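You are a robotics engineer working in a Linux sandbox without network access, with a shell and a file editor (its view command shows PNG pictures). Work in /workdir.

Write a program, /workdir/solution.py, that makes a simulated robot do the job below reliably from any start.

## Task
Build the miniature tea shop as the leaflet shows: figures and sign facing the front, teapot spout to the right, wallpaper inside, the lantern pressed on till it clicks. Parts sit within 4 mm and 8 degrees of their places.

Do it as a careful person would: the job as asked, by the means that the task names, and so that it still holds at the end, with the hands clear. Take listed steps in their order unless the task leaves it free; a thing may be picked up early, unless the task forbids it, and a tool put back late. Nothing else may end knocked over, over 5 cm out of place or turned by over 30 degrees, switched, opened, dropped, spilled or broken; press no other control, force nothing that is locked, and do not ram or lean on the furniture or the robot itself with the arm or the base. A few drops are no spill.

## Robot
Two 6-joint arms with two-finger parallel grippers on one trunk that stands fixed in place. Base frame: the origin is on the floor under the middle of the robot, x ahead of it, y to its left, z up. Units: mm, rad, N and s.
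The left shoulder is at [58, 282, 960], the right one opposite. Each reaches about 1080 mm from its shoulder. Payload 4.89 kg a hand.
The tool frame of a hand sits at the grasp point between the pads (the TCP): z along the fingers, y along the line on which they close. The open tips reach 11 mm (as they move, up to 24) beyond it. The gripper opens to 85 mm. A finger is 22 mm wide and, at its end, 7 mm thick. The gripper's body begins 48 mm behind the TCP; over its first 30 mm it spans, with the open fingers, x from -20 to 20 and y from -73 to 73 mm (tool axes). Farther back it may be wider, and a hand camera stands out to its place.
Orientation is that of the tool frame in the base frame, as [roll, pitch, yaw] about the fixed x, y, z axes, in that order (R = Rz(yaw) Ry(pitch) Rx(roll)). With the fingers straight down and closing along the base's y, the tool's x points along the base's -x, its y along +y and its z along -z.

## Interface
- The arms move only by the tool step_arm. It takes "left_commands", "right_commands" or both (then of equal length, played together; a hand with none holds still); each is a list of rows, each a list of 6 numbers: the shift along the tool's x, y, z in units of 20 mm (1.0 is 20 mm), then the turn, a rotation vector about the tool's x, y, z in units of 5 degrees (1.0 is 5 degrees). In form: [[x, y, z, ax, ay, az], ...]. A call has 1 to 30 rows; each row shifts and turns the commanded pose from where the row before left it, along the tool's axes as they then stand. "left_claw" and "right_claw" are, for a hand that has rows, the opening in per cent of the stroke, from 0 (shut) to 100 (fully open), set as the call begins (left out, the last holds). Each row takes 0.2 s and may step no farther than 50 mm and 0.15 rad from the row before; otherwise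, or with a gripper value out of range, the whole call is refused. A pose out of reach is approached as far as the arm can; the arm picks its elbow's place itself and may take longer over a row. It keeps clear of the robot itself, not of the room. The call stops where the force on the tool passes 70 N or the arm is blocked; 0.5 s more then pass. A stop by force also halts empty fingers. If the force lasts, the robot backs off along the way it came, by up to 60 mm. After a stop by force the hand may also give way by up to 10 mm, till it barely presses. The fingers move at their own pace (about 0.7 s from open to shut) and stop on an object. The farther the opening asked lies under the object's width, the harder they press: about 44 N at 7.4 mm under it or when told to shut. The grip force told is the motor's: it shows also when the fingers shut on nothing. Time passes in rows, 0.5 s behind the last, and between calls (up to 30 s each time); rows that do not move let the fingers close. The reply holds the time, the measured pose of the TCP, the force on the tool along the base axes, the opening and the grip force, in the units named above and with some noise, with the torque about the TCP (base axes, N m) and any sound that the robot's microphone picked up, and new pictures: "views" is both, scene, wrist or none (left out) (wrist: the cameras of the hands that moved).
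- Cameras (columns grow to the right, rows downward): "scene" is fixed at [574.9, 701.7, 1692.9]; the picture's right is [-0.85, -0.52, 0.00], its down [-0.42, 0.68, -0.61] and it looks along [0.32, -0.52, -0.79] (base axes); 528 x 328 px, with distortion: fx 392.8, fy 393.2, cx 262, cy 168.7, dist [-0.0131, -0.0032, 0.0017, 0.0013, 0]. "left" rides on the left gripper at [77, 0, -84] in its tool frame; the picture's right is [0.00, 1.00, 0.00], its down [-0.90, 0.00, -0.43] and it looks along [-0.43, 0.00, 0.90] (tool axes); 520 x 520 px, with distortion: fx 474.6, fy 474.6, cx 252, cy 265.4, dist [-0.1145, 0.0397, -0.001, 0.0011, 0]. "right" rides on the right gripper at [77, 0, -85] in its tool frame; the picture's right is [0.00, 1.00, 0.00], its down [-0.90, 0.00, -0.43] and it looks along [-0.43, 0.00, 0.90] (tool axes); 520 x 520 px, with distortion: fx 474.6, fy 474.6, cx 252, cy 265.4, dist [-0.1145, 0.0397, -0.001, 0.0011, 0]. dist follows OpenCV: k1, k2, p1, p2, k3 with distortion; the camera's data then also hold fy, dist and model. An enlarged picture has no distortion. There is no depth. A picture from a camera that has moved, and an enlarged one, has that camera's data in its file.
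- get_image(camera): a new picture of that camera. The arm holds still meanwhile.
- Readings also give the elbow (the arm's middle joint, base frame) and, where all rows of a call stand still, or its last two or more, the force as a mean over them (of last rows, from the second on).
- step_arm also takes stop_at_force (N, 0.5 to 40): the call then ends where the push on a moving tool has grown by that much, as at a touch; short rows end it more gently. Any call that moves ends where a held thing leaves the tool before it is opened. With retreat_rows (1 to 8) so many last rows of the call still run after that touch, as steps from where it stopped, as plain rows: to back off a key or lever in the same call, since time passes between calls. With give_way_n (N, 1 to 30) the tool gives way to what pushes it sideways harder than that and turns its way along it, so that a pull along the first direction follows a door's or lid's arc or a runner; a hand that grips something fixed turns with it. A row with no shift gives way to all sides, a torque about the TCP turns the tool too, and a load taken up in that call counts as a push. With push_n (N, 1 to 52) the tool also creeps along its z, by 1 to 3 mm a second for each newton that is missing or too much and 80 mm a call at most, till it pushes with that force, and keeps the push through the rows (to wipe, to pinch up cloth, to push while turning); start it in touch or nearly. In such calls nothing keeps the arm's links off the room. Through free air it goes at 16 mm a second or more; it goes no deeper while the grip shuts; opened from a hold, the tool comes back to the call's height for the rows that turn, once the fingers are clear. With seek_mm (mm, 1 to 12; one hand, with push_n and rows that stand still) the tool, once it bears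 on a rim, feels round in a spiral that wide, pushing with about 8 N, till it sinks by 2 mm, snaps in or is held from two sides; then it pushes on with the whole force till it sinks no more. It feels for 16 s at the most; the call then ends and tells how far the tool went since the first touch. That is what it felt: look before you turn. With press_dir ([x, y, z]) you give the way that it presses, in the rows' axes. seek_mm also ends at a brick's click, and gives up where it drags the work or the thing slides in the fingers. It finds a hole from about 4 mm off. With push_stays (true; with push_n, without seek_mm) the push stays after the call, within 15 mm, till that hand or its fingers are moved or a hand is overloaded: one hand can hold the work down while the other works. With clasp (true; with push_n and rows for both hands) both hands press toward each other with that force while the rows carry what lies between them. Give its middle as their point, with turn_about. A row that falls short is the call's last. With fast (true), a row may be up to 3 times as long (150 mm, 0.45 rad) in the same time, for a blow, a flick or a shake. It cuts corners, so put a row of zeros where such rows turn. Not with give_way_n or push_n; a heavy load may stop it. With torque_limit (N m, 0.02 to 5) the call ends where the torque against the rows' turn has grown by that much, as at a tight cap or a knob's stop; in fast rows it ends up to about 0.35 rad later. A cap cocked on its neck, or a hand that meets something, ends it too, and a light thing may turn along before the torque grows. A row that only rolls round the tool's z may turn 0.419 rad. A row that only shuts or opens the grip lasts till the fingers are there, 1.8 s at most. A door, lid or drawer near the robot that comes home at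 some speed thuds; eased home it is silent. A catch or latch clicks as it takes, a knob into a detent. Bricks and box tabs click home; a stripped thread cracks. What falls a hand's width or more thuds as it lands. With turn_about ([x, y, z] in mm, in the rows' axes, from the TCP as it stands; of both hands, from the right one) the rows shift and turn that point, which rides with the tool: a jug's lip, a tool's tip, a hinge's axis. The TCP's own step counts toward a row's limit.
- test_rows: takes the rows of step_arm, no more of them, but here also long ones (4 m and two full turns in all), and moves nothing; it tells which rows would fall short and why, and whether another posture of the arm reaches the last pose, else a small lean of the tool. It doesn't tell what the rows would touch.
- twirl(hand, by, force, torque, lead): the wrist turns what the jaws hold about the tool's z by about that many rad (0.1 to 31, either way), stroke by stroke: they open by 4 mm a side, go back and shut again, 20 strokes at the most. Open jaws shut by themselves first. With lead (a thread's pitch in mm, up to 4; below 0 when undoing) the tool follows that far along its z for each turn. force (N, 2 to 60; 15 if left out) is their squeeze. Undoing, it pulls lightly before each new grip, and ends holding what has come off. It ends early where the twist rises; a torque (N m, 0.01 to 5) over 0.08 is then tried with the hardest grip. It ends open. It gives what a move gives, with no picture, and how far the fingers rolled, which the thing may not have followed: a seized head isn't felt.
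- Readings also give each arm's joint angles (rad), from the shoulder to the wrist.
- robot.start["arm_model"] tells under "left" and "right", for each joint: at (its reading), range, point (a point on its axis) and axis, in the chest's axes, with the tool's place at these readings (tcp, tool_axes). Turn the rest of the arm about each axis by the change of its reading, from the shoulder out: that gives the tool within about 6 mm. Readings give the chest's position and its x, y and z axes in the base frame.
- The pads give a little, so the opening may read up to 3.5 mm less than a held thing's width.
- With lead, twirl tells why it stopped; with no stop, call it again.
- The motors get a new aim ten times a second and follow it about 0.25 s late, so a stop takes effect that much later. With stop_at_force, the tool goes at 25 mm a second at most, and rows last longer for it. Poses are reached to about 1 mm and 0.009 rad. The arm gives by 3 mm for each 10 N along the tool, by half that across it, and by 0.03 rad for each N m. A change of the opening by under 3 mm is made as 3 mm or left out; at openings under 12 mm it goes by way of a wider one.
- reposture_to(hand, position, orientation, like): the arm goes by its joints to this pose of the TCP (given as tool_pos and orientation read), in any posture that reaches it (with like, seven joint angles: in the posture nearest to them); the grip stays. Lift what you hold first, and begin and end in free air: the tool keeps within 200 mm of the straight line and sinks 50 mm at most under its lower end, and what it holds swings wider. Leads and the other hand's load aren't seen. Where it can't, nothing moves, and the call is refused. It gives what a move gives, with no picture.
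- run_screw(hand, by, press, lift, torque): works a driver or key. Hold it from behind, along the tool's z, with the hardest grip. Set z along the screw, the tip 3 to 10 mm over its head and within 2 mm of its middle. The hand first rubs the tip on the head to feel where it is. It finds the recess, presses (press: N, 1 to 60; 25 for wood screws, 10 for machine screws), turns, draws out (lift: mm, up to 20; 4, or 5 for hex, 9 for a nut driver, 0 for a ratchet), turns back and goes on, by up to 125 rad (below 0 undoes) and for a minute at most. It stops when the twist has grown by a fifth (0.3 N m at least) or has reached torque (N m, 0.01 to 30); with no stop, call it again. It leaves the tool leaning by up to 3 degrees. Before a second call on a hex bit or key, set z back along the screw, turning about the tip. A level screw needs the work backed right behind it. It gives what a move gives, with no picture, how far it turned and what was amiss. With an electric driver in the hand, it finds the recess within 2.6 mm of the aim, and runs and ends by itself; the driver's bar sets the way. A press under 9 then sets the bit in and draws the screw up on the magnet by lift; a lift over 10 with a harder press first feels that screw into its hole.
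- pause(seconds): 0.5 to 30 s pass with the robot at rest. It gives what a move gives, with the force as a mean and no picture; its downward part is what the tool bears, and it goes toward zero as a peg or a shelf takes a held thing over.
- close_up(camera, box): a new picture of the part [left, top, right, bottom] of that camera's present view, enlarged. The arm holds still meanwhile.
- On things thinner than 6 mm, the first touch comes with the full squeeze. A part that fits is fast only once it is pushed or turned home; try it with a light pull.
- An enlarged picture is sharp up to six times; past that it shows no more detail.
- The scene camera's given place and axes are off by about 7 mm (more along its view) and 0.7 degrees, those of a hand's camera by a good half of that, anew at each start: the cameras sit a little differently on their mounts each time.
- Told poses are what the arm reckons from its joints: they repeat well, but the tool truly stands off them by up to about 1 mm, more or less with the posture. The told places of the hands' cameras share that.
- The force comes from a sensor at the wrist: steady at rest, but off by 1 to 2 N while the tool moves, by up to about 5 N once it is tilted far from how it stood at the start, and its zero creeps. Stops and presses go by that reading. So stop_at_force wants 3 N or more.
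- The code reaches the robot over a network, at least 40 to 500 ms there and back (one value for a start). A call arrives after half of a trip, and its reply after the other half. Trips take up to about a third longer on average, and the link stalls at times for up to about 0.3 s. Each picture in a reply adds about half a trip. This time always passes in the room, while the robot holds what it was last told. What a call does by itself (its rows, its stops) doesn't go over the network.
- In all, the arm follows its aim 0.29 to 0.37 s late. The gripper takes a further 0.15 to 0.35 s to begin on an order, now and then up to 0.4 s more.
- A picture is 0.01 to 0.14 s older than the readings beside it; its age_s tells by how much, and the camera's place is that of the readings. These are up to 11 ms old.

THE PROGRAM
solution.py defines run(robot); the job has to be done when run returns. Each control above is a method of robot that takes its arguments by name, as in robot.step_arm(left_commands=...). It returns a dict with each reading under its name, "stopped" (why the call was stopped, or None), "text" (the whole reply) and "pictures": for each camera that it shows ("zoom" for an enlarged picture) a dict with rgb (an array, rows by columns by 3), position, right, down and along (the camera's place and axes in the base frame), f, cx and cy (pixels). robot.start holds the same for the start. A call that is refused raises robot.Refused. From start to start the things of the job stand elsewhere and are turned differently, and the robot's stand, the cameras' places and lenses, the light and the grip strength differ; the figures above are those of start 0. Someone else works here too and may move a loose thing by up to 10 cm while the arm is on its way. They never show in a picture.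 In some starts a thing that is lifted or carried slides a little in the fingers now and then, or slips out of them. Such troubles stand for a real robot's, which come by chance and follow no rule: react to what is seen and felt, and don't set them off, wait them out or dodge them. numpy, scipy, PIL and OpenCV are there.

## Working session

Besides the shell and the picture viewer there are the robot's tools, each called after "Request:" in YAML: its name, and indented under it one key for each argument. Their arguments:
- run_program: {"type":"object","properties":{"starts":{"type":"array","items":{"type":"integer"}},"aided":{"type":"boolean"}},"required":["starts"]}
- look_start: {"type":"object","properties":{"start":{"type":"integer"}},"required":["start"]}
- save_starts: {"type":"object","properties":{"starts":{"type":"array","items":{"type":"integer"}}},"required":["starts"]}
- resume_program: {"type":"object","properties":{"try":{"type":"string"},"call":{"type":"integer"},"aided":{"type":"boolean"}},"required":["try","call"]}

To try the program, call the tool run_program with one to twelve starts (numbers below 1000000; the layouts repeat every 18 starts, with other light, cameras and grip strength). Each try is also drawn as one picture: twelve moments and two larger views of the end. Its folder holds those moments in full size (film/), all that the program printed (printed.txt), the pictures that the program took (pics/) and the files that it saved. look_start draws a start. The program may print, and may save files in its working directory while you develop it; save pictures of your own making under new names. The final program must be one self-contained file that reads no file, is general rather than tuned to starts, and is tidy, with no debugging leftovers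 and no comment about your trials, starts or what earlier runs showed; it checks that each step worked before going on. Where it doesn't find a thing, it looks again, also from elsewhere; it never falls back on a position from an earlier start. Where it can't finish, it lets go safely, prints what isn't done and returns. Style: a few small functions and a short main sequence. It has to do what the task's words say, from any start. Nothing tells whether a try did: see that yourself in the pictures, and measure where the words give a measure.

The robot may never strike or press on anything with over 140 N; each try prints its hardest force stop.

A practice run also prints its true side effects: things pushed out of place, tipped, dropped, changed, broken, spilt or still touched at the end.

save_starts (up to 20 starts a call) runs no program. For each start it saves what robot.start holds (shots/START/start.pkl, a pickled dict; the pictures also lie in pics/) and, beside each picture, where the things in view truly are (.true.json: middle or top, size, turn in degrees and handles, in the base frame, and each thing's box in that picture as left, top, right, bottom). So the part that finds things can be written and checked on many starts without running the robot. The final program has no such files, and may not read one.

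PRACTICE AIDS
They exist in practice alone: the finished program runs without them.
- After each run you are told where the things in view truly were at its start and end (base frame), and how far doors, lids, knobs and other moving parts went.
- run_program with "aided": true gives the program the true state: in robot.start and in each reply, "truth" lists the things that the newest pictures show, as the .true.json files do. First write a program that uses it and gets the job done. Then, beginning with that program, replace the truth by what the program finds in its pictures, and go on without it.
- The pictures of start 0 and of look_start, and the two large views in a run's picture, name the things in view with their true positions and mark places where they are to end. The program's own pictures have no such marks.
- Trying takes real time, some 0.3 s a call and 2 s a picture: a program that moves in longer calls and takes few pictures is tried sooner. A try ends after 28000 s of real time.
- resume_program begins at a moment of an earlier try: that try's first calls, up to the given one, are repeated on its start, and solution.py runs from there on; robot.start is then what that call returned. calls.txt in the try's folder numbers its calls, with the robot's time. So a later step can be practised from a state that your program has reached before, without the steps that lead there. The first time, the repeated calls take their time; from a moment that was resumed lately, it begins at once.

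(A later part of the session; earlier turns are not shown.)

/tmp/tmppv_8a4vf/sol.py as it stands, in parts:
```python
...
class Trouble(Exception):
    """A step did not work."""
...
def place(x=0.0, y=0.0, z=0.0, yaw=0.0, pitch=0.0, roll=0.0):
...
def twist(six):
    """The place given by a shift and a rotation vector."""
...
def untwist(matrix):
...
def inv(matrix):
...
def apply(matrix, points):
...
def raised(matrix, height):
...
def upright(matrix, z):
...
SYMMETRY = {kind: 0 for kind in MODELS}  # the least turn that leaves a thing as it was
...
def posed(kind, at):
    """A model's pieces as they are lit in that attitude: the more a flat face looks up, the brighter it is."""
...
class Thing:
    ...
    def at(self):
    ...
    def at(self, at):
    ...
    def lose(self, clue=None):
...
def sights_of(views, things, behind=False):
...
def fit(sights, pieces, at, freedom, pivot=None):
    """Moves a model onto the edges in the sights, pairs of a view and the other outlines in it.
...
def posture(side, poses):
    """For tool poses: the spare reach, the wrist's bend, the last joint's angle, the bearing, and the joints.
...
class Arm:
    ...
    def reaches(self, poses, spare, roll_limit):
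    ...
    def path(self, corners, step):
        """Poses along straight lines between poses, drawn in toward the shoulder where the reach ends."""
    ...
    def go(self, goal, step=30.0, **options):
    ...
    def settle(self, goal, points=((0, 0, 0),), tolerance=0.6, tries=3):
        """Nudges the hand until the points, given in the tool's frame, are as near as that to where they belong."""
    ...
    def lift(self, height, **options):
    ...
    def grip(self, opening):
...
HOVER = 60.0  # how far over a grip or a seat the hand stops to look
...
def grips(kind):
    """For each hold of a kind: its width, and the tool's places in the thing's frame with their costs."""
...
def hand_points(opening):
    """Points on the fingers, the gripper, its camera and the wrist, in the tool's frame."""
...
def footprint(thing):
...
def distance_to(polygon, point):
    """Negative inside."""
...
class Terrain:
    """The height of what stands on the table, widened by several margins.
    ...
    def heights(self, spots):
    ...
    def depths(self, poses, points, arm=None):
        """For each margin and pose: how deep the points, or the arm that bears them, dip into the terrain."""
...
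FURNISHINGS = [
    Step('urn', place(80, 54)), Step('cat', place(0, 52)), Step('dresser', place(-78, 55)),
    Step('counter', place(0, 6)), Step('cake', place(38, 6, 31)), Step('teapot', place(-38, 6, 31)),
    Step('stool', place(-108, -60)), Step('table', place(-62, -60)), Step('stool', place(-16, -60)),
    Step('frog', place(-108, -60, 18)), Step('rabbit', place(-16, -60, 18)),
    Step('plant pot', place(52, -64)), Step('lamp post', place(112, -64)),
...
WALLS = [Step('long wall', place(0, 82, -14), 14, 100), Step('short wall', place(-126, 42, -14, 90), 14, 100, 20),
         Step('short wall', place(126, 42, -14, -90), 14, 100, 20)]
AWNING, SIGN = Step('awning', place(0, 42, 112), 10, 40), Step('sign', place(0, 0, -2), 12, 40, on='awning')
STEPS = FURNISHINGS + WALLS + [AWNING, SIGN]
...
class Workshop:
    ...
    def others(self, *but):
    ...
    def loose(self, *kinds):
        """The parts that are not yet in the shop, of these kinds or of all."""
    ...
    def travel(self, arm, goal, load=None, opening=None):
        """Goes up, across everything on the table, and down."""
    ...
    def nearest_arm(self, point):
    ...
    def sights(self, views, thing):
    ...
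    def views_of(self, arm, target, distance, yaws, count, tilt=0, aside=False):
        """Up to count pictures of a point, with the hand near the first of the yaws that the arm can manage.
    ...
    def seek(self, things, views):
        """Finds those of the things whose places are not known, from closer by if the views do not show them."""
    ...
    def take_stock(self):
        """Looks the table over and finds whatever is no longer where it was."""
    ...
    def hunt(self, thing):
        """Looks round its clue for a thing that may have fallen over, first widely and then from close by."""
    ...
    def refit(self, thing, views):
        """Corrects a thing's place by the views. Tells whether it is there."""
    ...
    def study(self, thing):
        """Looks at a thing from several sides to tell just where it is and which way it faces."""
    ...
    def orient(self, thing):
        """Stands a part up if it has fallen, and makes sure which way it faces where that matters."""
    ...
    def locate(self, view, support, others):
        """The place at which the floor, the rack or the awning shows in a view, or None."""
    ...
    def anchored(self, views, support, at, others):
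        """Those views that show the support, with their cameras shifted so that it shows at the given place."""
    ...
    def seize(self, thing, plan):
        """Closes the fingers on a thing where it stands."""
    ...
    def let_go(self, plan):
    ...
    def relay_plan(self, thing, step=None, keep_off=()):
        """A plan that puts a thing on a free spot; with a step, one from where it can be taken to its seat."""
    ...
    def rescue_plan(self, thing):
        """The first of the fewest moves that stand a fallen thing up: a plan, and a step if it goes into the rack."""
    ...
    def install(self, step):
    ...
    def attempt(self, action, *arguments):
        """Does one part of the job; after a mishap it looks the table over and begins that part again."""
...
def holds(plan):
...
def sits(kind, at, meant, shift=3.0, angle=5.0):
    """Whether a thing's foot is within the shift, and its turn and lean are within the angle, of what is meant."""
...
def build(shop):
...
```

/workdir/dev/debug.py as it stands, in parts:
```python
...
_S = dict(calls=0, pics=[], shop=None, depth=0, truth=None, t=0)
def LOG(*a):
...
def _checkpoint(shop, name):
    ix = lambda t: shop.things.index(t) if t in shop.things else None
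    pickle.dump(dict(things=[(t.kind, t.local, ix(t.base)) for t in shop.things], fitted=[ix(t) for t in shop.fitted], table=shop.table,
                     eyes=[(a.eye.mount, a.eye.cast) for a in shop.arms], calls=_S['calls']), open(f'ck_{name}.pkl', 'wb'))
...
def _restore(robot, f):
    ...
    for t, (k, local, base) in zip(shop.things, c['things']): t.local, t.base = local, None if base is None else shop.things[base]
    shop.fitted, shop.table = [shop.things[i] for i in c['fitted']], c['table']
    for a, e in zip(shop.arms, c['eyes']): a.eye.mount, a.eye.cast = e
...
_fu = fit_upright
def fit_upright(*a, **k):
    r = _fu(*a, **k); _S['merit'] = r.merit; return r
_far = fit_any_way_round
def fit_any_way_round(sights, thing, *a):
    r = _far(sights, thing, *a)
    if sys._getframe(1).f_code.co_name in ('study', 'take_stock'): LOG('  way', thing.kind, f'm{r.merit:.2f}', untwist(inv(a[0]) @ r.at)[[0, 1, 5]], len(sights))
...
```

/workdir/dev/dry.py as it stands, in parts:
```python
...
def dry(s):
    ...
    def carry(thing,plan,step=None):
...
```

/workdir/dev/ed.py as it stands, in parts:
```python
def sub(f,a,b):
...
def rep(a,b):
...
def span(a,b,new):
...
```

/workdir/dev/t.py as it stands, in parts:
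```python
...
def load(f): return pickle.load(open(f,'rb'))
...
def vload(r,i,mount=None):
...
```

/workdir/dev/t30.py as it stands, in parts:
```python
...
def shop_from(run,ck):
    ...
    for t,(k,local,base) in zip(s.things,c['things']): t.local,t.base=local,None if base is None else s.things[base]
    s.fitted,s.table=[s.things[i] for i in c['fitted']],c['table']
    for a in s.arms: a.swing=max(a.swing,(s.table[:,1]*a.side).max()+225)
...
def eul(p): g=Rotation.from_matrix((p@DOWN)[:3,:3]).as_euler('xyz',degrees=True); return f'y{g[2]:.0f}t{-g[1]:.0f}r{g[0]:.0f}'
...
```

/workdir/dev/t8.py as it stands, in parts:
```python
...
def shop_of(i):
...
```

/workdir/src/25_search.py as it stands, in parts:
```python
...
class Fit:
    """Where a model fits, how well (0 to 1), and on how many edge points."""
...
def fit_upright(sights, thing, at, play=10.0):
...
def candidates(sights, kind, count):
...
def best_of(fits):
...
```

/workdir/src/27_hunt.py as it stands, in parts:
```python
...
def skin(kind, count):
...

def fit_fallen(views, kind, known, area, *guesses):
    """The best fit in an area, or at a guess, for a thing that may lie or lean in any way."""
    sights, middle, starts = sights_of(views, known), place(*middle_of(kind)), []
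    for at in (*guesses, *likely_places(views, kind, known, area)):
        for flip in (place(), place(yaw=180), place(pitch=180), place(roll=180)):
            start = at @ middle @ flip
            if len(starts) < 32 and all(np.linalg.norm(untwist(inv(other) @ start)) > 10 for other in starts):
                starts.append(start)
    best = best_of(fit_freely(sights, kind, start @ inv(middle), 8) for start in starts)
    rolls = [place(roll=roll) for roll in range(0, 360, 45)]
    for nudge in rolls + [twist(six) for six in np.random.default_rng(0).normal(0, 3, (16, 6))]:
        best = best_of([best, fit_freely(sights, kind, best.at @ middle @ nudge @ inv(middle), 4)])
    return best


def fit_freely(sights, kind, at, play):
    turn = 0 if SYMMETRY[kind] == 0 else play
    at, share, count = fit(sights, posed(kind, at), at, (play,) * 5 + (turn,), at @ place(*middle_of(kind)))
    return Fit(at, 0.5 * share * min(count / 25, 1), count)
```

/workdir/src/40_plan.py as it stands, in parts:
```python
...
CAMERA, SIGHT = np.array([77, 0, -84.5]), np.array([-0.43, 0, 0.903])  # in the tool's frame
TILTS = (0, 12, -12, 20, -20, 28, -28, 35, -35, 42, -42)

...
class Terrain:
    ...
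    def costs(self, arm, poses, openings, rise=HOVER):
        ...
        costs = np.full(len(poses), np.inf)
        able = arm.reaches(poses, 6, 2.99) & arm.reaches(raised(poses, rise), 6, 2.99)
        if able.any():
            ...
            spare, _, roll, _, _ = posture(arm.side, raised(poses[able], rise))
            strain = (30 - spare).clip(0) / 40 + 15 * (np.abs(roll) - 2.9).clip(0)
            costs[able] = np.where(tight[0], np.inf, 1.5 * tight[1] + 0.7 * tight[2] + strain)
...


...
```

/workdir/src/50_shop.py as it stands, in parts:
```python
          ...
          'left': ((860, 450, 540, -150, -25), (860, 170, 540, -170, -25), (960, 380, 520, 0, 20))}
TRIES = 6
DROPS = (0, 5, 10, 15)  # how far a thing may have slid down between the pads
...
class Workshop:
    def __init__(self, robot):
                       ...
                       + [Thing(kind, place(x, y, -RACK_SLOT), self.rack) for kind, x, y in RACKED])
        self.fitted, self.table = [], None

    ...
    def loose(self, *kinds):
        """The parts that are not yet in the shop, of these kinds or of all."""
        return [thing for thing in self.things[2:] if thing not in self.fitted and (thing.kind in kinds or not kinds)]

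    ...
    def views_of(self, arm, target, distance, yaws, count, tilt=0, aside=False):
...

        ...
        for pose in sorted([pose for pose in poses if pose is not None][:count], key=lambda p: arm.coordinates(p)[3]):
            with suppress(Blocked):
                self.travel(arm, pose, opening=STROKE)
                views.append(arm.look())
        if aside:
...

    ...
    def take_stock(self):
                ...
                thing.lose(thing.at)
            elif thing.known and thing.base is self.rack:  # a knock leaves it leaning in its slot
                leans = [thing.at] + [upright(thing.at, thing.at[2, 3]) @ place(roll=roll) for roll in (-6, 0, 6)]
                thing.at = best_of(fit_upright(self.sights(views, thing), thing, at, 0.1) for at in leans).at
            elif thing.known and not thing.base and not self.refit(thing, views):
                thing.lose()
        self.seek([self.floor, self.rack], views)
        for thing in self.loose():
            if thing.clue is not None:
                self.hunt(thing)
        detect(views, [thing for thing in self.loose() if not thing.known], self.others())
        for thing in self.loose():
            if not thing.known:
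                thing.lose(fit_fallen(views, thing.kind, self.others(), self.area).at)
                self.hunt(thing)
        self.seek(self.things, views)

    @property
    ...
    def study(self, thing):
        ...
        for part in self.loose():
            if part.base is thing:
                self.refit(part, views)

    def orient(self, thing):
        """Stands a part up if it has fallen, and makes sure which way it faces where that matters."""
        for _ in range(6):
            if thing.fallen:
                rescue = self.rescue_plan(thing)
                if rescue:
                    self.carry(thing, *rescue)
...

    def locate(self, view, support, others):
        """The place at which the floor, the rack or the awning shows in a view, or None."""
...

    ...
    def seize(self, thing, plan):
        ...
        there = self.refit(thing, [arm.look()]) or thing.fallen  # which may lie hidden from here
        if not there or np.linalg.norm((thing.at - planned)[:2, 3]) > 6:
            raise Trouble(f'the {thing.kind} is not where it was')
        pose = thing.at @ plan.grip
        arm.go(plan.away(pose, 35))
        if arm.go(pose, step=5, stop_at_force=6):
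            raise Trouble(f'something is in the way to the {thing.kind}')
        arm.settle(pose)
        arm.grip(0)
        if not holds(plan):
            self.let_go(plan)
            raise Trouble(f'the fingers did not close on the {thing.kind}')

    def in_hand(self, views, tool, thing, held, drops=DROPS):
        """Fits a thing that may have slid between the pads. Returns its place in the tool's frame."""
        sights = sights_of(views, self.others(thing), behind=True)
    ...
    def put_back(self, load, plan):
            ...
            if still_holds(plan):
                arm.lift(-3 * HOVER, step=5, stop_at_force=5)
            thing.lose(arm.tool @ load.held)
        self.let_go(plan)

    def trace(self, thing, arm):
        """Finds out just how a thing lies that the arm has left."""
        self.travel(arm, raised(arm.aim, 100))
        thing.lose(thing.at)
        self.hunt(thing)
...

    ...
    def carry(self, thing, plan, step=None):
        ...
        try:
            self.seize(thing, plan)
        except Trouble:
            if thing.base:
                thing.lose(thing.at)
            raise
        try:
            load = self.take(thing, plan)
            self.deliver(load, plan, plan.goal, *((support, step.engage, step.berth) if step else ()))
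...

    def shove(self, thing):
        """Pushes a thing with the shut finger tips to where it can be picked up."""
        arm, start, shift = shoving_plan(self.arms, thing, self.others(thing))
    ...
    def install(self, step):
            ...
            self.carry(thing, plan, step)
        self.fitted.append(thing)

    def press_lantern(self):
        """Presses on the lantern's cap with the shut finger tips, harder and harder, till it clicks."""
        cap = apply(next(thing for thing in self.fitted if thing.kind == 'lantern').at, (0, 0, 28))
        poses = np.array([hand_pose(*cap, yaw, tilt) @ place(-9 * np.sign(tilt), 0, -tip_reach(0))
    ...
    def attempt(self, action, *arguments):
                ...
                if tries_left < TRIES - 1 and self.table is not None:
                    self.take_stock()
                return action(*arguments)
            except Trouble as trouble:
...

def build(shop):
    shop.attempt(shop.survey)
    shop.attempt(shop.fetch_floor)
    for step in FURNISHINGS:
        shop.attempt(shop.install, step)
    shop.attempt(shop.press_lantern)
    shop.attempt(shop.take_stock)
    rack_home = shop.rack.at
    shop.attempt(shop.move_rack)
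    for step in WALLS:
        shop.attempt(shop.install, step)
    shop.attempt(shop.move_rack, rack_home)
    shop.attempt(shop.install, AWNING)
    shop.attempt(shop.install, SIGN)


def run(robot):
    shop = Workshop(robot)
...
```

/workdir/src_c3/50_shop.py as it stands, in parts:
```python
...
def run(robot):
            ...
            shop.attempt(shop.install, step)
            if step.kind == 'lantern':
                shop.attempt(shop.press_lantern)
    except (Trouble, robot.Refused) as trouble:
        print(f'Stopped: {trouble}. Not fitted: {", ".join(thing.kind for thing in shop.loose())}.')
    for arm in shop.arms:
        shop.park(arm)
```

```bash
cd /workdir/dev && cat dry.py | head -70; grep -n "cake" ../runs/027_start112/log.txt | cut -c1-200 | head -8; ls ../runs/027_start112 | grep ck_ | tr '\n' ' '
```

```text
from t import *
import t8
def rand_shop(seed):
    r=np.random.default_rng(seed); s=Workshop(t8.rob)
    def put(t,f,gap):
        for _ in range(3000):
            t.local=f()
            if np.linalg.norm(s.right.base-t.at[:2,3])>1030 and t.kind not in('floor','rack','awning'): continue
            if not any(overlap(outline_of(footprint(t),margin=gap),footprint(o)) for o in s.others(t) if not o.base): return
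        raise Trouble('layout')
    put(s.floor,lambda:place(r.uniform(790,925),r.uniform(-45,160),762,-90+r.uniform(-5,5) if r.random()<.5 else r.uniform(-180,180)),0)
    put(s.rack,lambda:place(r.uniform(845,1000),r.uniform(265,515),762,r.uniform(-115,-68)),18)
    for t in s.things[2:]:
        if t.kind=='awning': put(t,lambda:place(r.uniform(660,760),r.uniform(330,540),740,90+r.uniform(-25,25)),20)
    for t in s.things[2:]:
        if not t.known:
            fig=t.kind in('cat','frog','rabbit')
            put(t,lambda:place(r.uniform(645,800 if fig else 1085),r.uniform(-530,130),740,r.uniform(-180,180)),28)
    s.table=outline_of(*map(footprint,s.things)); return s
def dry(s):
    log=[]
    for a in s.arms: a.swing=max(a.swing,(s.table[:,1]*a.side).max()+225)
    def carry(thing,plan,step=None):
        sup=step and s.support(step); g=Rotation.from_matrix((plan.grip@DOWN)[:3,:3]).as_euler('xyz',degrees=True)
        if not step: log.append('r:'+thing.kind[:4])
        elif step.kind in SUNK or step is AWNING or plan.cost>2.5: log.append(f'{thing.kind[:2]}{plan.arm.name[0].upper()}{-g[1]:.0f}'+(f'c{plan.cost:.1f}' if plan.cost>2.5 else ''))
        if step and step.kind in SUNK:
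            o=s.partner(plan.arm); at=raised(plan.goal,step.engage+22); mid=apply(at,corners_of(thing.kind).mean(0)/2); T=Terrain(s.others())
            n=[y for y in(-45,-10,-80) if viewpoint(o,mid,400,near([y*o.side],20),(35,28,42),T) is not None]
            if len(n)<3: log.append(f'aside{n}')
        thing.local,thing.base=(inv(sup.at)@plan.goal if step else plan.goal),sup
    def slide(slab,handle,goal):
        if footprint_shift(slab,goal)<8: return
        lane=swept(slab,goal,10)
        for thing in s.loose():
            if not thing.base and overlap(footprint(thing),lane): carry(thing,s.relay_plan(thing,keep_off=[lane]))
        if not best_plan(s.arms,handle,goal@inv(slab.at)@handle.at,Terrain(s.others()),Terrain([])): raise Trouble('no grip to draw '+slab.kind)
        log.append(f'{slab.kind}{(goal-slab.at)[:2,3].round().astype(int)}{wrap(yaw_of(goal)-yaw_of(slab.at)):.0f}'); slab.at=goal
    s.carry,s.slide=carry,slide; s.study=lambda t:None; s.survey=s.press_lantern=s.take_stock=lambda:None
    s.attempt=lambda f,*a: f(*a) if not(a and isinstance(a[0],Step) and not s.loose(a[0].kind)) else None
    log.append(f'F{s.floor.at[0,3]:.0f},{s.floor.at[1,3]:.0f},{yaw_of(s.floor.at):.0f}')
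    try: build(s)
    except Trouble as e: log.append('!!!! '+str(e))
    return ' '.join(log)
if __name__=='__main__':
    for i in range(int(sys.argv[1]),int(sys.argv[2])):
        t0=time.time()
        try: s=t8.shop_of(i) if i<18 else rand_shop(i)
        except Trouble: continue
        print(i,dry(s),f'{time.time()-t0:.0f}s',flush=True)
28:[48|164] [floor(890.5,60.0,762.0,-86.7),rack(920.7,411.8,762.0,-100.6),urn(725.7,48.9,740.0,0.0),cat(651.6,-88.5,740.0,2.1),dresser(796.6,-270.4,740.0,85.7),counter(1044.7,-174.3,740.0,81.7),cake(1
200:[315|938] install cake
201:[315|938]   !! TROUBLE there is no way to move the cake
212:[332|992] install cake
213:[332|992]   !! TROUBLE there is no way to move the cake
224:[348|1060] install cake
225:[348|1060]   !! TROUBLE there is no way to move the cake
236:[364|1126] install cake
ck_0.pkl ck_1.pkl ck_2.pkl ck_3.pkl ck_4.pkl ck_h84.pkl ck_r140.pkl ck_s.pkl 
```

```bash
cd /workdir/dev && cat > q.py <<'E'
from t30 import *
s=shop_from('027_start112',4)
print([(t.kind,t.at[:2,3].round().astype(int).tolist()) for t in s.things if not t.base], [a.swing for a in s.arms])
th=s.loose('cake')[0]; T=Terrain(s.others())
for arm in s.arms:
  for w,poses,costs in grips('cake'):
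    P=th.at@poses
    spare,bend,roll,_,j=posture(arm.side,raised(P,HOVER)); sp0=posture(arm.side,P)[0]
    d=T.depths(P,hand_points(w+12))[0]; da=T.depths(P,hand_points(w+12),arm)[0]
    ok=(np.minimum(spare,sp0)>0)
    print(arm.name,np.linalg.norm(arm.base-th.at[:2,3]),ok.sum())
    for i in np.where(ok&(abs(roll)<3.05))[0][::2]: print('  ',eul(P[i]),round(min(spare[i],sp0[i])),round(roll[i],2),round(d[i]),round(da[i]),end=';')
    print()
import t8
print('far parts')
for i in range(18):
    s=t8.shop_of(i); print(i,[(t.kind,int(min(np.linalg.norm(a.base-t.at[:2,3]) for a in s.arms))) for t in s.things[2:] if not t.base and min(np.linalg.norm(a.base-t.at[:2,3]) for a in s.arms)>990])
E
python q.py
```

```text
[('floor', [760, 103]), ('rack', [920, 412]), ('cake', [1035, 42]), ('teapot', [870, -144]), ('stool', [786, -386]), ('table', [869, -219]), ('stool', [938, -154]), ('frog', [805, -172]), ('rabbit', [694, -287]), ('plant pot', [751, -94]), ('lamp post', [989, -341]), ('bush', [660, -185]), ('lantern', [744, -177]), ('awning', [700, 414])] [640.0, np.float32(789.20544)]
right 1078.9425740916638 0

left 1045.6334555220626 38
   y0t42r0 9 0.22 -3 13;   y130t-42r0 6 2.54 -3 42;   y140t-35r0 0 2.7 -3 9;   y145t-35r0 3 2.78 -3 -3;   y150t-35r0 5 2.87 -3 -3;   y155t-35r0 6 2.96 -3 -3;   y160t-35r0 6 3.04 -3 -3;   y175t-42r0 13 -3.0 -3 14;   y-175t-42r0 3 -2.84 -3 12;   y-45t42r-0 11 -0.51 -3 35;   y-40t42r0 15 -0.42 -3 22;   y-35t42r0 19 -0.34 -3 11;   y-30t42r-0 21 -0.25 -3 12;   y-25t42r-0 21 -0.17 -3 13;   y-20t42r0 21 -0.1 -3 14;   y-15t42r-0 20 -0.02 -3 14;   y-10t42r0 17 0.06 -3 14;
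far parts
0 [('dresser', 1015), ('counter', 1004)]
1 []
2 []
3 [('dresser', 1030)]
4 [('counter', 1014), ('cake', 1044)]
5 []
6 []
7 []
8 [('cake', 1018)]
9 []
10 []
11 [('counter', 990), ('bush', 1016)]
12 []
13 []
14 []
15 [('urn', 1021), ('dresser', 1016), ('stool', 994)]
16 []
17 [('table', 1029)]
```

```bash
cd /workdir/dev && cat > q.py <<'E'
from t import *
st=load('/workdir/shots/0/start.pkl') if os.path.exists('/workdir/shots/0/start.pkl') else load(glob.glob('/workdir/shots/*/start.pkl')[0])
m=st['arm_model']['left']; print([ (j['at'],j['range']) for j in m['joints']] if 'joints' in m else m.keys())
out=[]
for f in glob.glob('/workdir/runs/02[167]*/v*.pkl'):
    d=load(f); sp,b,r,_,j=posture(1 if d['hand']=='left' else -1,d['tool'][None]); out.append((sp[0],abs(r[0]),f[14:],d['by'][0]))
print(sorted((round(a,1),c,e) for a,b,c,e in out)[:6]); print(sorted((round(b,3),c,e) for a,b,c,e in out)[-4:])
E
python q.py; cat ../src/10_models.py | sed -n 150,265p
```

```text
dict_keys(['at', 'range', 'point', 'axis', 'slides', 'tcp', 'tool_axes'])
[(np.float64(8.3), '021_start84/v142.pkl', 'seize'), (np.float64(8.4), '021_start84/v149.pkl', 'seize'), (np.float64(8.7), '027_start111/v043.pkl', 'seize'), (np.float64(8.9), '021_start73/v048.pkl', 'seize'), (np.float64(9.1), '027_start110/v148.pkl', 'seize'), (np.float64(9.7), '021_start89/v049.pkl', 'seize')]
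[(np.float64(2.918), '021_start84/v078.pkl', 'confirm'), (np.float64(2.918), '026_start103/v124.pkl', 'seize'), (np.float64(2.918), '026_start103/v125.pkl', 'take'), (np.float64(2.918), '026_start96/v067.pkl', 'views_of')]
             + ball('red', 0, 0, 21, 3.4)),
    'teapot': (lathe('teal', (10.5, 0), (12, 11), (10.7, 17), (6, 21), (2, 22)) + lathe('teal', (2, 22), (3, 26))
               + rod('teal', (-11, 0, 16), (-17.3, 0, 15.5), 1.4) + rod('teal', (-17.5, 0, 15), (-17.5, 0, 7), 1.4)
               + rod('teal', (-11, 0, 6), (-17.3, 0, 6.5), 1.4)
               + rod('teal', (11, 0, 8), (15.5, 0, 12.5), 1.7) + rod('teal', (15.5, 0, 12.5), (18, 0, 19.5), 1.7)),
    'stool': lathe('maroon', (13, 0), (13, 16.5), (12, 18), top='red') + peg(0, 0, 18, 27),
    'table': (lathe('dim', (14, 0), (14, 10), (6, 14)) + lathe('dim', (6, 14), (5, 28))
              + lathe('dim', (22, 28), (22, 36), top='white')),
    'rabbit': (figure('purple') + round_head('purple') + ball('black', 7.3, -16.8, 42, 1.8)
               + ball('purple', -7.2, 0, 60.2, 4.5, 4.5, 10.6) + ball('cocoa', 7.2, 0, 60.2, 4.5, 4.5, 10.6)),
    'frog': frog_pieces(),
    'lamp post': (lathe('black', (14, 0), (14, 10), (6, 15)) + lathe('black', (6, 15), (5.3, 63))
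                  + lathe('black', (5.3, 63), (8.3, 66)) + peg(0, 0, 66, 75, 'black')),
    'plant pot': (lathe('rust', (12, 0), (14.3, 18)) + lathe('rust', (16, 18), (16, 22), top='clay')
                  + peg(0, 0, 22, 41, 'rust')),
    'lantern': (lathe('yellow', (9, 0), (13, 5), (14, 11), (12.7, 19), (8, 25))
                + lathe('black', (8, 25), (8, 28))),
    'bush': lathe('leaf', (14, 0), (17, 5), (17, 9), (16, 20), (9.5, 34), (3, 44)),
    'long wall': wall('mint', 130) + patch('black', (-21, 21), (-4,), (82, 113), (0, -1, 0)),
    'short wall': (wall('pink', 34) + [Piece('cocoa', ring(20, 0)[:, [0, 2, 1]] + (0, -4, 87.5), (0, -1, 0)),
                                       Piece('sky', ring(17, 0)[:, [0, 2, 1]] + (0, -4, 87.5), (0, -1, 0))]
                   + tab('cream', 0, 0, 10, 126, 136, 2.2)),
    'awning': awning_pieces(),
    'sign': (block('cocoa', (-30, 30), (-2.5, 2.5), (0, 12))
             + block('cocoa', (-45, 45), (-2.5, 2.5), (12, 44), 'rust')
             + patch('teal', (-42.3, -17), (-2.5,), (14, 42.3), (0, -1, 0))
             + patch('dim', (-17, 42.3), (-2.5,), (14, 42.3), (0, -1, 0))),
}

RACK_SLOT = 12.0  # how deep the walls and the sign stand in the rack
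RACKED = [('long wall', 0, 60), ('short wall', -70, 0), ('short wall', 70, 0), ('sign', 0, -60)]
SUNK = {kind: [Piece(p.colour, np.maximum(p.points, (-np.inf, -np.inf, RACK_SLOT)), p.normal) for p in MODELS[kind]]
        for kind, _, _ in RACKED}
MODELS['full rack'] = MODELS['rack'] + [Piece(p.colour, p.points + (x, y, -RACK_SLOT), p.normal)
                                        for kind, x, y in RACKED for p in SUNK[kind]]
FOOT = {'floor': -22, 'rack': -22, 'full rack': -22}  # where the origin is not at the foot
SYMMETRY = {kind: 0 for kind in MODELS}  # the least turn that leaves a thing as it was
SYMMETRY.update({kind: 360 for kind in ('floor', 'rack', 'full rack', 'cat', 'dresser', 'teapot', 'rabbit', 'frog',
                                        'long wall', 'short wall', 'sign')}, counter=180, awning=180)
TOPS = {  # what shows from above: colours, height, and radius or half length and half width
    'floor': (('white', 'grey', 'wood'), 22, 140, 95), 'rack': (('oak',), 22, 140, 80),
    'full rack': (('cream',), 136, 130, 4), 'long wall': (('cream',), 136, 130, 4),
    'short wall': (('cream',), 136, 34, 4), 'sign': (('rust',), 54, 45, 3),
    'awning': (('red', 'white'), 10, 138, 26), 'counter': (('wood',), 31, 58, 16), 'dresser': (('sky',), 73, 26, 12),
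    'urn': (('gold', 'yellow'), 30, 16), 'cat': (('orange',), 36, 18), 'cake': (('cream',), 18, 13),
    'teapot': (('teal',), 12, 12), 'stool': (('red', 'maroon'), 16, 13), 'table': (('white',), 36, 22),
    'rabbit': (('purple',), 36, 18), 'frog': (('green',), 34, 18), 'lamp post': (('black',), 10, 14),
    'plant pot': (('clay',), 22, 16), 'lantern': (('yellow', 'black'), 14, 14), 'bush': (('leaf',), 15, 17)}


@lru_cache(None)
def corners_of(kind):
    points = np.vstack([piece.points for piece in MODELS[kind]])
    return points[ConvexHull(points).vertices]


def middle_of(kind):
    return (corners_of(kind).min(0) + corners_of(kind).max(0)) / 2


def posed(kind, at):
    """A model's pieces as they are lit in that attitude: the more a flat face looks up, the brighter it is."""
    pieces, up = [], at[2, :3]
    for piece in MODELS[kind] if lean_of(at) > 30 else []:
        boxy = len(piece.points) == 8
        gain = max(up @ piece.normal, 0) - piece.normal[2] - 0.5 if piece.normal else -0.5 * boxy
        pieces.append(replace(piece, light=0.26 * gain))
        for normal in np.diag(np.sign(up))[np.abs(up) > 0.3] if boxy else []:
            face = piece.points[np.argsort(piece.points @ normal)[4:]]
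            pieces.append(Piece(piece.colour, face, tuple(normal), light=0.26 * (up @ normal - 0.5)))
    return pieces or MODELS[kind]


@dataclass(eq=False)
class Thing:
    """local is its place in the room, or on the base that it stands in.

    While that is not known it is None, and clue may tell at which place the thing was lost.
    """
    kind: str
    local: np.ndarray = None
    base: 'Thing' = None
    clue: np.ndarray = None

    @property
    def known(self):
        return self.local is not None and (not self.base or self.base.known)

    @property
    def at(self):
        return self.base.at @ self.local if self.base else self.local

    @at.setter
    def at(self, at):
        self.local = inv(self.base.at) @ at if self.base else at

    @property
    def pieces(self):
        if self.base and self.kind in SUNK:
            return SUNK[self.kind]
        return posed(self.kind, self.at) if self.known else MODELS[self.kind]

    @property
    def middle(self):
        return apply(self.at, middle_of(self.kind))

    @property
    def fallen(self):
        """Whether it is known to be anywhere but in a base or upright on the table."""
        standing = (0, 0, 1, TABLE - FOOT.get(self.kind, 0))
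        return self.known and not self.base and not np.allclose(self.at[2], standing, atol=0.01)

    def lose(self, clue=None):
        self.local, self.base, self.clue = None, None, clue
```

```bash
cd /workdir/dev && cat > t41.py <<'E'
from t30 import *
import collections
# merits of fitted parts in the study views of a later step
res=collections.defaultdict(list)
for d in sorted(sum([glob.glob(f'/workdir/runs/{p}*') for p in sys.argv[2:]],[])):
  run=d.split('/')[-1]; n=int(sys.argv[1])
  if not os.path.exists(f'{d}/ck_{n}.pkl'): continue
  s=shop_from(run,n); c=load(f'{d}/ck_{n}.pkl')['calls']
  ids=[int(l.split('pic v')[1][:3]) for l in open(d+'/log.txt') if ' pic v' in l and int(l[1:].split('|')[0])<=c][-3:]
  V=[vload(run,i) for i in ids]
  if not all('study' in v.d['by'] for v in V): continue
  V=s.anchored(V,s.floor,s.floor.at,s.others(s.floor))
  for th in s.fitted:
    f=fit_upright(s.sights(V,th),th,th.at,3); ok=sits(th.kind,f.at,th.at,4,12)
    res[th.kind].append(f'{f.merit:.2f}'[1:]+('' if ok else '!')+(run[9:] if f.merit<.14 and 0 else ''))
  print(run[9:],len(V),end='; ')
print()
for k,v in res.items(): print(k,*v)
E
python t41.py 17 021 026 027; python t41.py 19 021 026 027
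```

```text
72 3; 79 3; 84 3; 89 3; 103 3; 104 3; 96 3; 98 3; 108 3; 111 3; 113 1; 115 3; 
urn .63 .51 .55 .31 .50 .23 .66 .54 .65 .59 .00 .53
cat .41 .47 .48 .34 .47 .33 .42 .44 .43 .52 .00 .44
dresser .45 .44 .64 .29 .40 .42 .54 .39 .44 .41 .00 .36
counter .26 .26 .24 .30 .23 .38 .19 .24 .24 .29 .00 .22
cake .65 .65 .30 .61 .65 .63 .46 .66 .61 .68 .00 .65
teapot .52 .56 .51 .60 .54 .49 .48 .57 .55 .58 .00 .51
stool .43 .35 .41 .27 .27 .26 .62 .51 .40 .21 .39 .36 .27 .19 .48 .28 .00 .28 .42 .32 .00 .00 .45 .29
table .70 .65 .69 .65 .57 .70 .62 .58 .67 .60 .00 .56
frog .68 .69 .72 .68 .66 .65 .63 .67 .00 .70 .00 .66
rabbit .74 .74 .75 .77 .75 .74 .68 .76 .77 .75 .00 .77
plant pot .23 .22 .23 .38 .24 .26 .15 .26 .28 .24 .00 .20
lamp post .58 .62 .70 .57 .60 .69 .62 .59 .66 .62 .00 .55
bush .84 .77 .86 .85 .86 .83 .78 .84 .86 .88 .00 .83
lantern .71 .86 .00 .81 .89 .00 .00 .50 .00 .87 .84
long wall .58 .55 .60 .43 .58 .60 .56 .52 .50 .58 .00 .47
short wall .42 .47 .56 .49 .36 .41 .53 .47 .38 .45 .00 .40
awning .01!
79 3; 84 3; 89 3; 103 2; 104 3; 96 3; 98 3; 108 3; 111 3; 115 3; 
urn .32 .16 .00 .38 .00 .15 .22 .30 .41 .18
cat .03 .14 .01 .20 .00 .11 .03 .06 .25 .03
dresser .05 .49 .00 .08 .01 .40 .05 .09! .09 .06
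counter .28 .38 .11 .25 .12 .29 .23 .37 .38 .27
cake .51 .54 .25 .48 .44 .52 .28 .40 .62 .51
teapot .20 .66 .31 .45 .60 .59 .21 .37 .54 .26
stool .11 .11 .17 .27 .23 .26 .01 .02 .02 .15 .13 .23 .15 .15 .00 .17 .04 .03 .15 .14
table .70 .63 .59 .72 .63 .53 .63 .64 .78 .60
frog .63 .69 .65 .56 .59 .67 .61 .00 .62 .61
rabbit .71 .70 .75 .67 .69 .66 .71 .70 .70 .68
plant pot .17 .14 .18 .01 .07 .13 .16 .12 .03 .12
lamp post .70 .69 .62 .71 .52 .67 .67 .64 .71 .64
bush .77 .80 .84 .69 .75 .76 .77 .80 .77 .76
lantern .59 .57 .66 .59 .59 .55 .59 .62 .64 .58
long wall .83 .59 .51 .57 .58 .63 .72 .51 .62 .72
short wall .28 .34 .34 .31 .20 .23 .27 .40 .26 .22 .29 .28 .24 .30 .28 .33 .33 .36 .26 .28
awning .75 .73 .71 .75 .68 .70 .73 .72 .77 .73
```

```bash
cd /workdir && for r in 111 115; do grep -B9 "did not get through" runs/027_start$r/log.txt | cut -c1-190 | grep -v "pic v"; done; python dev/sum.py 026_start98 | grep "^awning" | cut -c1-160 | head -20; python - <<'E'
import pickle,glob
st=pickle.load(open(glob.glob('/workdir/shots/*/start.pkl')[0],'rb')); print(st['arm_model']['left']['range'])
E
```

```text
[755|2070]     ~ left {'left_claw': 0.0} pos [918.9, 263.7, 884.2] F [1.8, 0.0, 0.7] T [-0.04, 0.27, -0.03] open 8.0 
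[768|2099]    inspect rack [-0.1  0.6 -0.6  0.   0.  -0. ] 0.66 aside [ 0.5 -0.6  0.1 -0.1  0.   0.3] [0.83, 0.72] [0.65] true [ 0.5 -0.6  0.4 -0.1  0. ]
[773|2108]    ~ left {'stop_at_force': 6} pos [938.8, 461.8, 872.1] F [1.9, 0.4, 0.9] T [-0.1, 0.24, 0.02] open 8.0 stopped in row 15 (left hand): touch
[773|2108]    lowered long wall True [ 0.2 -1.3 -0.1 -0.2  0.   0. ]
[778|2117]    placed long wall true-meant [-0.3 -0.7 36.   0.4  0. ]
[778|2117]  !! TROUBLE the left hand did not get through
[716|2036]     ~ left {'left_claw': 0.0} pos [849.0, 409.9, 883.2] F [0.5, 0.0, -0.6] T [0.01, 0.01, -0.01] open 8.0 
[729|2067]    inspect rack [ 0.1  1.  -1.2  0.   0.  -0.2] 0.87 aside [-0.2  0.1 -0.1  0.1 -0.2 -0. ] [0.99, 0.8] [0.7] true [ 0.1  0.6  2.  -0.5  0. ]
[734|2077]    ~ left {'stop_at_force': 6} pos [935.3, 460.0, 871.4] F [0.3, 0.3, -0.1] T [-0.13, 0.01, 0.01] open 8.0 stopped in row 16 (left hand): touch
[734|2077]    lowered short wall True [-0.6 -0.1 -0.1 -0.1  0.1  0.4]
[739|2086]    placed short wall true-meant [-2.   1.7 38.  -0.1  0. ]
[739|2086]  !! TROUBLE the left hand did not get through
awning: [765|2054] {} heard: thud | stopped in row 19 (left ha
awning: [769|2061] !! TROUBLE the left hand was stopped on its way (stopped in row 19 (left hand): the held thing left the tool; the commanded pose is now the m
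awning: [770|2066] take_stock
awning: [794|2142] fallen? awning m0.42 n2256 [749.2 251.5 758.6] up [ 0.9 -0 10 ] lean 5 true None 4 6s
awning: [803|2174] fallen? awning m0.43 n4815 [749.2 251.5 758.5] up [-1 0 10] lean 5 true None 8 12s
awning: [803|2174] hunted awning(749.7,251.5,753.4,-176.9) None fallen
awning: [803|2174] rescue left w52 c1.8 y3t5r-0>y-150t0r0 (710,325,740,30) up [0 0 1]
[[-2.96706, 2.96706], [-1.65806, 1.95477], [0.0, 0.0], [0.03491, 2.86234], [-1.15192, 4.76475], [-2.96706, 2.96706], [-3.05433, 3.05433]]
```

```bash
cd /workdir/dev && cp -r ../src ../src_c9 && cat > /tmp/e.py <<'E'
from ed import *
# reach
rep("TILTS = (0, 12, -12, 20, -20, 28, -28, 35, -35, 42, -42)","TILTS = (0, 12, -12, 20, -20, 28, -28, 35, -35, -38, 42, -42)")
rep("able = arm.reaches(poses, 6, 2.99) & arm.reaches(raised(poses, rise), 6, 2.99)","able = arm.reaches(poses, 3, 3.01) & arm.reaches(raised(poses, rise), 3, 3.01)")
rep("strain = (30 - spare).clip(0) / 40 + 15","strain = (30 - spare).clip(0) / 40 + (8 - spare).clip(0) + 15")
# plausibility of fallen fits
span("def fit_fallen(","def fit_freely(",'''def fit_fallen(views, kind, known, area, *guesses):
    """The best fit in an area, or at a guess, for a thing that may lie or lean in any way."""
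    def fit_freely(at, play):
        turn = 0 if SYMMETRY[kind] == 0 else play
        at, share, count = fit(sights, posed(kind, at), at, (play,) * 5 + (turn,), at @ middle)
        spots = apply(at, skin(kind, 130)[0])
        buried = np.mean(terrain.heights(spots)[0] - spots[:, 2] > 3)
        return Fit(at, 0.5 * share * min(count / 25, 1) * np.clip(1.7 - 2 * buried, 0, 1), count)

    sights, terrain, middle, starts = sights_of(views, known), Terrain(known), place(*middle_of(kind)), []
    for at in (*guesses, *likely_places(views, kind, known, area)):
        for flip in (place(), place(yaw=180), place(pitch=180), place(roll=180)):
            start = at @ middle @ flip
            if len(starts) < 40 and all(np.linalg.norm(untwist(inv(other) @ start)) > 10 for other in starts):
                starts.append(start)
    best = best_of(fit_freely(start @ inv(middle), 8) for start in starts)
    rolls = [place(roll=roll) for roll in range(0, 360, 45)]
    for nudge in rolls + [twist(six) for six in np.random.default_rng(0).normal(0, 3, (16, 6))]:
        best = best_of([best, fit_freely(best.at @ middle @ nudge @ inv(middle), 4)])
    return best


''')
f='/workdir/src/27_hunt.py'; s=open(f).read(); s=s[:s.index("def fit_freely(sights, kind")]; open(f,'w').write(s)
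rep("@dataclass\nclass Step:","@dataclass(eq=False)\nclass Step:")
rep("TRIES = 6","TRIES = 8")
rep("self.fitted, self.table = [], None","self.fitted, self.table = {}, None")
rep("""        return [thing for thing in self.things[2:] if thing not in self.fitted and (thing.kind in kinds or not kinds)]""",
"""        parts = [thing for thing in self.things[2:] if thing not in self.fitted.values()]
        return [thing for thing in parts if thing.kind in kinds or not kinds]""")
rep("""            elif thing.known and thing.base is self.rack:  # a knock leaves it leaning in its slot
                leans = [thing.at] + [upright(thing.at, thing.at[2, 3]) @ place(roll=roll) for roll in (-6, 0, 6)]
                thing.at = best_of(fit_upright(self.sights(views, thing), thing, at, 0.1) for at in leans).at
            elif""","""            elif thing.known and thing.base is self.rack:
                self.find_lean(thing, views)
            elif""")
rep("""        for thing in self.loose():
            if thing.clue is not None:
                self.hunt(thing)
        detect(views, [thing for thing in self.loose() if not thing.known], self.others())
        for thing in self.loose():
            if not thing.known:
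                thing.lose(fit_fallen(views, thing.kind, self.others(), self.area).at)
                self.hunt(thing)
        self.seek(self.things, views)
""","""        dropped = [thing for thing in self.loose() if thing.clue is not None]
        for thing in dropped:
            self.hunt(thing)
        detect(views, [thing for thing in self.loose() if not thing.known and thing not in dropped], self.others())
        for thing in self.loose():
            if not thing.known:
                guesses = candidates(self.sights(views, thing), thing.kind, 2)
                thing.lose(fit_fallen(views, thing.kind, self.others(), self.area, *guesses).at)
                self.hunt(thing)
        self.seek(self.things, views)

    def find_lean(self, thing, views):
        \"\"\"A knock or a jolt may leave a thing leaning in its slot of the rack.\"\"\"
        leans = [thing.at] + [upright(thing.at, thing.at[2, 3]) @ place(roll=roll) for roll in (-6, 0, 6)]
        thing.at = best_of(fit_upright(self.sights(views, thing), thing, at, 0.1) for at in leans).at

    def check_shop(self):
        \"\"\"Makes sure that the fitted parts still sit; one that does so vouches for those under it.\"\"\"
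        middle, sound, knocked = apply(self.floor.at, (0, 0, 40)), [], []
        views = self.views_of(self.nearest_arm(middle), middle, 380, (0, -120, 120, -180, -60, 60), 4)
        views = self.anchored(views, self.floor, self.floor.at, self.others(self.floor))
        if len(views) < 2:
            raise Trouble('the shop does not show well enough to check it')
        for step, thing in sorted(self.fitted.items(), key=lambda entry: -entry[1].at[2, 3]):
            found = fit_upright(self.sights(views, thing), thing, thing.at, 3)
            if found.merit > 0.1 and sits(thing.kind, found.at, thing.at, 4, 8):
                sound.append(thing)
            elif not any(distance_to(footprint(a), b.middle) < 0 for other in sound
                         for a, b in permutations([other, thing])):
                knocked.append(self.fitted.pop(step))
        for thing in knocked:
            thing.lose(thing.at)
        if knocked:
            raise Trouble(f'out of place: {", ".join(thing.kind for thing in knocked)}')

    def review(self):
        \"\"\"Finds everything anew, stands up what has fallen, and checks what has been built.\"\"\"
        self.take_stock()
        self.stand_up()
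        if self.fitted:
            self.check_shop()
""")
rep("""            if part.base is thing:
                self.refit(part, views)
""","""            if part.base is thing is self.rack:
                self.find_lean(part, views)
                self.refit(part, views)
""")
span("    def orient(self, thing):","    def locate(",'''    def orient(self, thing):
        """Makes sure which way a part faces, where that matters."""
        if SYMMETRY[thing.kind] and thing.base is not self.rack:
            self.study(thing)

''')
rep("""    def shove(self, thing):
""","""    def stand_up(self):
        \"\"\"Sets upright what has fallen, beginning with the uppermost thing that the fingers can get at.\"\"\"
        for _ in range(8):
            fallen = sorted((thing for thing in self.loose() if thing.fallen), key=lambda thing: -thing.middle[2])
            if not fallen:
                return
            for thing in fallen:
                rescue = self.rescue_plan(thing)
                if rescue:
                    self.carry(thing, *rescue)
                    break
            else:
                self.shove(fallen[0])
        raise Trouble('not all that has fallen stays upright')

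    def shove(self, thing):
""")
rep("""        if arm.go(pose, step=5, stop_at_force=6):
            raise Trouble(f'something is in the way to the {thing.kind}')
        arm.settle(pose)
        arm.grip(0)
        if not holds(plan):
            self.let_go(plan)
            raise Trouble(f'the fingers did not close on the {thing.kind}')
""","""        if arm.go(pose, step=5, stop_at_force=6):
            thing.lose(thing.at)
            raise Trouble(f'something is in the way to the {thing.kind}')
        arm.settle(pose)
        arm.grip(0)
        if not holds(plan):
            thing.lose(thing.at)
            self.let_go(plan)
            raise Trouble(f'the fingers did not close on the {thing.kind}')
""")
rep("""        if not there or np.linalg.norm((thing.at - planned)[:2, 3]) > 6:
            raise""","""        if not there or np.linalg.norm((thing.at - planned)[:2, 3]) > 6:
            if thing.base:
                thing.lose(thing.at)
            raise""")
rep("""        try:
            self.seize(thing, plan)
        except Trouble:
            if thing.base:
                thing.lose(thing.at)
            raise
""","""        self.seize(thing, plan)
""")
rep("""                arm.lift(-3 * HOVER, step=5, stop_at_force=5)
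            thing.lose(arm.tool @ load.held)
""","""                arm.lift(-3 * HOVER, step=5, stop_at_force=5)
        thing.lose(arm.tool @ load.held)
""")
rep("""        self.travel(arm, raised(arm.aim, 100))
""","""        with suppress(Blocked):
            self.travel(arm, raised(arm.aim, 100))
""")
rep("""        self.fitted.append(thing)

    def press_lantern(self):
""","""        if step.kind == 'lantern':
            self.press_lantern(thing)
        self.fitted[step] = thing

    def build_up_to(self, last):
        \"\"\"Does a step, and before it any earlier one that has come undone.\"\"\"
        for step in STEPS[:STEPS.index(last) + 1]:
            if step not in self.fitted:
                self.install(step)

    def complete(self, last):
        self.build_up_to(last)
        self.review()

    def press_lantern(self, lantern):
""")
rep("cap = apply(next(thing for thing in self.fitted if thing.kind == 'lantern').at, (0, 0, 28))","cap = apply(lantern.at, (0, 0, 28))")
rep("""                    self.take_stock()
                return action""","""                    self.review()
                return action""")
span("def build(shop):","def run(robot):",'''def build(shop):
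    shop.attempt(shop.survey)
    shop.attempt(shop.fetch_floor)
    for step in FURNISHINGS:
        shop.attempt(shop.build_up_to, step)
    shop.attempt(shop.complete, FURNISHINGS[-1])
    rack_home = shop.rack.at
    shop.attempt(shop.move_rack)
    for step in WALLS:
        shop.attempt(shop.build_up_to, step)
    shop.attempt(shop.move_rack, rack_home)
    shop.attempt(shop.build_up_to, AWNING)
    shop.attempt(shop.complete, SIGN)


''')
sub(D,"fitted=[ix(t) for t in shop.fitted]","fitted=[ix(t) for t in shop.fitted.values()], steps=[STEPS.index(s) for s in shop.fitted]")
sub(D,"shop.fitted, shop.table = [shop.things[i] for i in c['fitted']], c['table']","shop.fitted, shop.table = {STEPS[k]: shop.things[i] for k, i in zip(c.get('steps', range(99)), c['fitted'])}, c['table']")
sub('/workdir/dev/t30.py',"s.fitted,s.table=[s.things[i] for i in c['fitted']],c['table']","s.fitted,s.table={STEPS[k]:s.things[i] for k,i in zip(c.get('steps',range(99)),c['fitted'])},c['table']")
sub('/workdir/dev/t41.py',"in s.fitted:","in s.fitted.values():")
sub('/workdir/dev/dry.py',"s.survey=s.press_lantern=s.take_stock=lambda:None","s.survey=s.press_lantern=s.review=lambda *a:None")
sub('/workdir/dev/dry.py',"s.attempt=lambda f,*a: f(*a) if not(a and isinstance(a[0],Step) and not s.loose(a[0].kind)) else None","s.attempt=lambda f,*a: f(*a); inst=s.install; s.install=lambda st: s.loose(st.kind) and inst(st)")
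E
PYTHONPATH=. python /tmp/e.py; cat build.sh; cat > q.py <<'E'
from t30 import *
s=shop_from('027_start112',4); th=s.loose('cake')[0]; p=s.relay_plan(th,STEPS[4]); print(p.cost,eul(th.at@p.grip),p.arm.name)
E
python q.py; (python dry.py 0 9 > /tmp/d0.txt & python dry.py 9 18 > /tmp/d1.txt; wait; cat /tmp/d0.txt /tmp/d1.txt | cut -c1-220)
```

```text
#!/bin/bash
# build.sh            -> final file;  build.sh dev [experiment.py] -> with the logging harness
cd /workdir; cat src/*.py > solution.py
if [ "$1" = dev ]; then cat dev/trace.py dev/debug.py $2 >> solution.py; fi
python -m py_compile solution.py
1.7988857276331545 y150t-38r0 left
0 F908,104,-88 r:cat r:stoo r:awni floor[-150   45]0 r:coun rack[-50   0]0 loL-12 shL0 shL0 rack[50  0]0 awL0 siL0 25s
1 F864,-40,-87 r:urn r:bush floor[-110    0]0 rack[-90  15]0 loL-20 shL0 shL-20 rack[ 90 -15]0 awL0 siL0 19s
2 F820,47,-30 floor[-30  45]28 r:coun rack[-50   0]0 loL0 shL0 shL-20 rack[50  0]0 awL0 siL0 17s
3 F897,149,-91 r:stoo floor[-60 -15]0 r:dres rack[-60   0]0 loL-20 shL0 shL-12 rack[60  0]0 awL0 siL-12 20s
4 F890,60,-87 r:urn r:tabl floor[-130   45]0 r:coun rack[-40   0]0 loL0 shL0 shL-12 rack[40  0]0 awL0 siL0 23s
5 F919,31,-90 r:coun r:cake r:tabl floor[-180   15]0 r:dres rack[-30   0]0 loL-12 shL0 shL-12 rack[30  0]0 awL0 siL0 29s
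6 F856,49,-156 r:plan floor[-60  15]-14 r:coun rack[-110   90]0 loL0 shL-28 shL0 rack[110 -90]0 awL0 siL0 28s
7 F907,91,-88 r:urn r:plan r:bush floor[-160  -15]0 loL0 shL0 shL-12 awL0 siL0 24s
8 F883,47,-88 r:lamp floor[-140   30]0 rack[-60   0]0 loL0 shL0 shL-12 rack[60  0]0 awL0 siL0 22s
9 F889,-6,-91 r:urn r:tabl r:bush floor[-130   15]0 r:awni rack[-70   0]0 loL-12 shL0 shL-12 rack[70  0]0 awL0 siL0 24s
10 F794,64,-177 r:awni rack[-90   0]0 loL0 shL-35 shL0 rack[90  0]0 awL0 siL0 17s
11 F915,126,-91 r:stoo floor[-120  -30]0 loL-12 shL0 shL-12 awL0 siL0 20s
12 F903,55,-175 r:urn r:stoo floor[-110    0]14 loL-12 shL-20 shL0 awL0 siL0 21s
13 F857,111,-85 floor[-70 -30]0 loL-12 shL0 shL-12 awL0 siL0 18s
14 F818,94,96 floor[-40 -30]0 rack[-50 -15]0 loL0 shL0 shL0 rack[50 15]0 awL0 siL0 19s
15 F876,155,-89 r:cat r:plan floor[-70 -75]0 loL-20 shL0 shL-20 awL0 siL0 20s
16 F858,55,-29 floor[-90  45]28 r:coun rack[-20   0]0 loL0 shL0 shL-12 rack[20  0]0 awL0 siL0 27s
17 F827,21,-12 r:bush floor[-70  45]14 rack[-40   0]0 loL-12 shL0 shL-12 rack[40  0]0 awL0 siL0 20s
```

```bash
cd /workdir/dev && cat > /tmp/e.py <<'E'
from ed import *
rep("""        self.build_up_to(last)
        self.review()
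""","""        self.build_up_to(last)
        self.check_shop()
""")
rep("    rack_home = shop.rack.at\n","    shop.attempt(shop.take_stock)\n    rack_home = shop.rack.at\n")
sub(D,"""    r = _fu(*a, **k); _S['merit'] = r.merit; return r
""","""    r = _fu(*a, **k); _S['merit'] = r.merit
    if sys._getframe(1).f_code.co_name == 'check_shop': LOG('  checked', a[1].kind, f'm{r.merit:.2f}', untwist(inv(a[2]) @ r.at)[[0, 1, 5]], len(a[0]))
    return r
""")
E
PYTHONPATH=. python /tmp/e.py; cat trace.py; cd ..; bash dev/build.sh dev; df -h /workdir | tail -1
```

```text
TRACE = 'install slide study seize take_stock press_lantern relay_plan= floor_goal= rack_goal= learn_mount='
/dev/vda        252G  4.9G   77G   7% /
```

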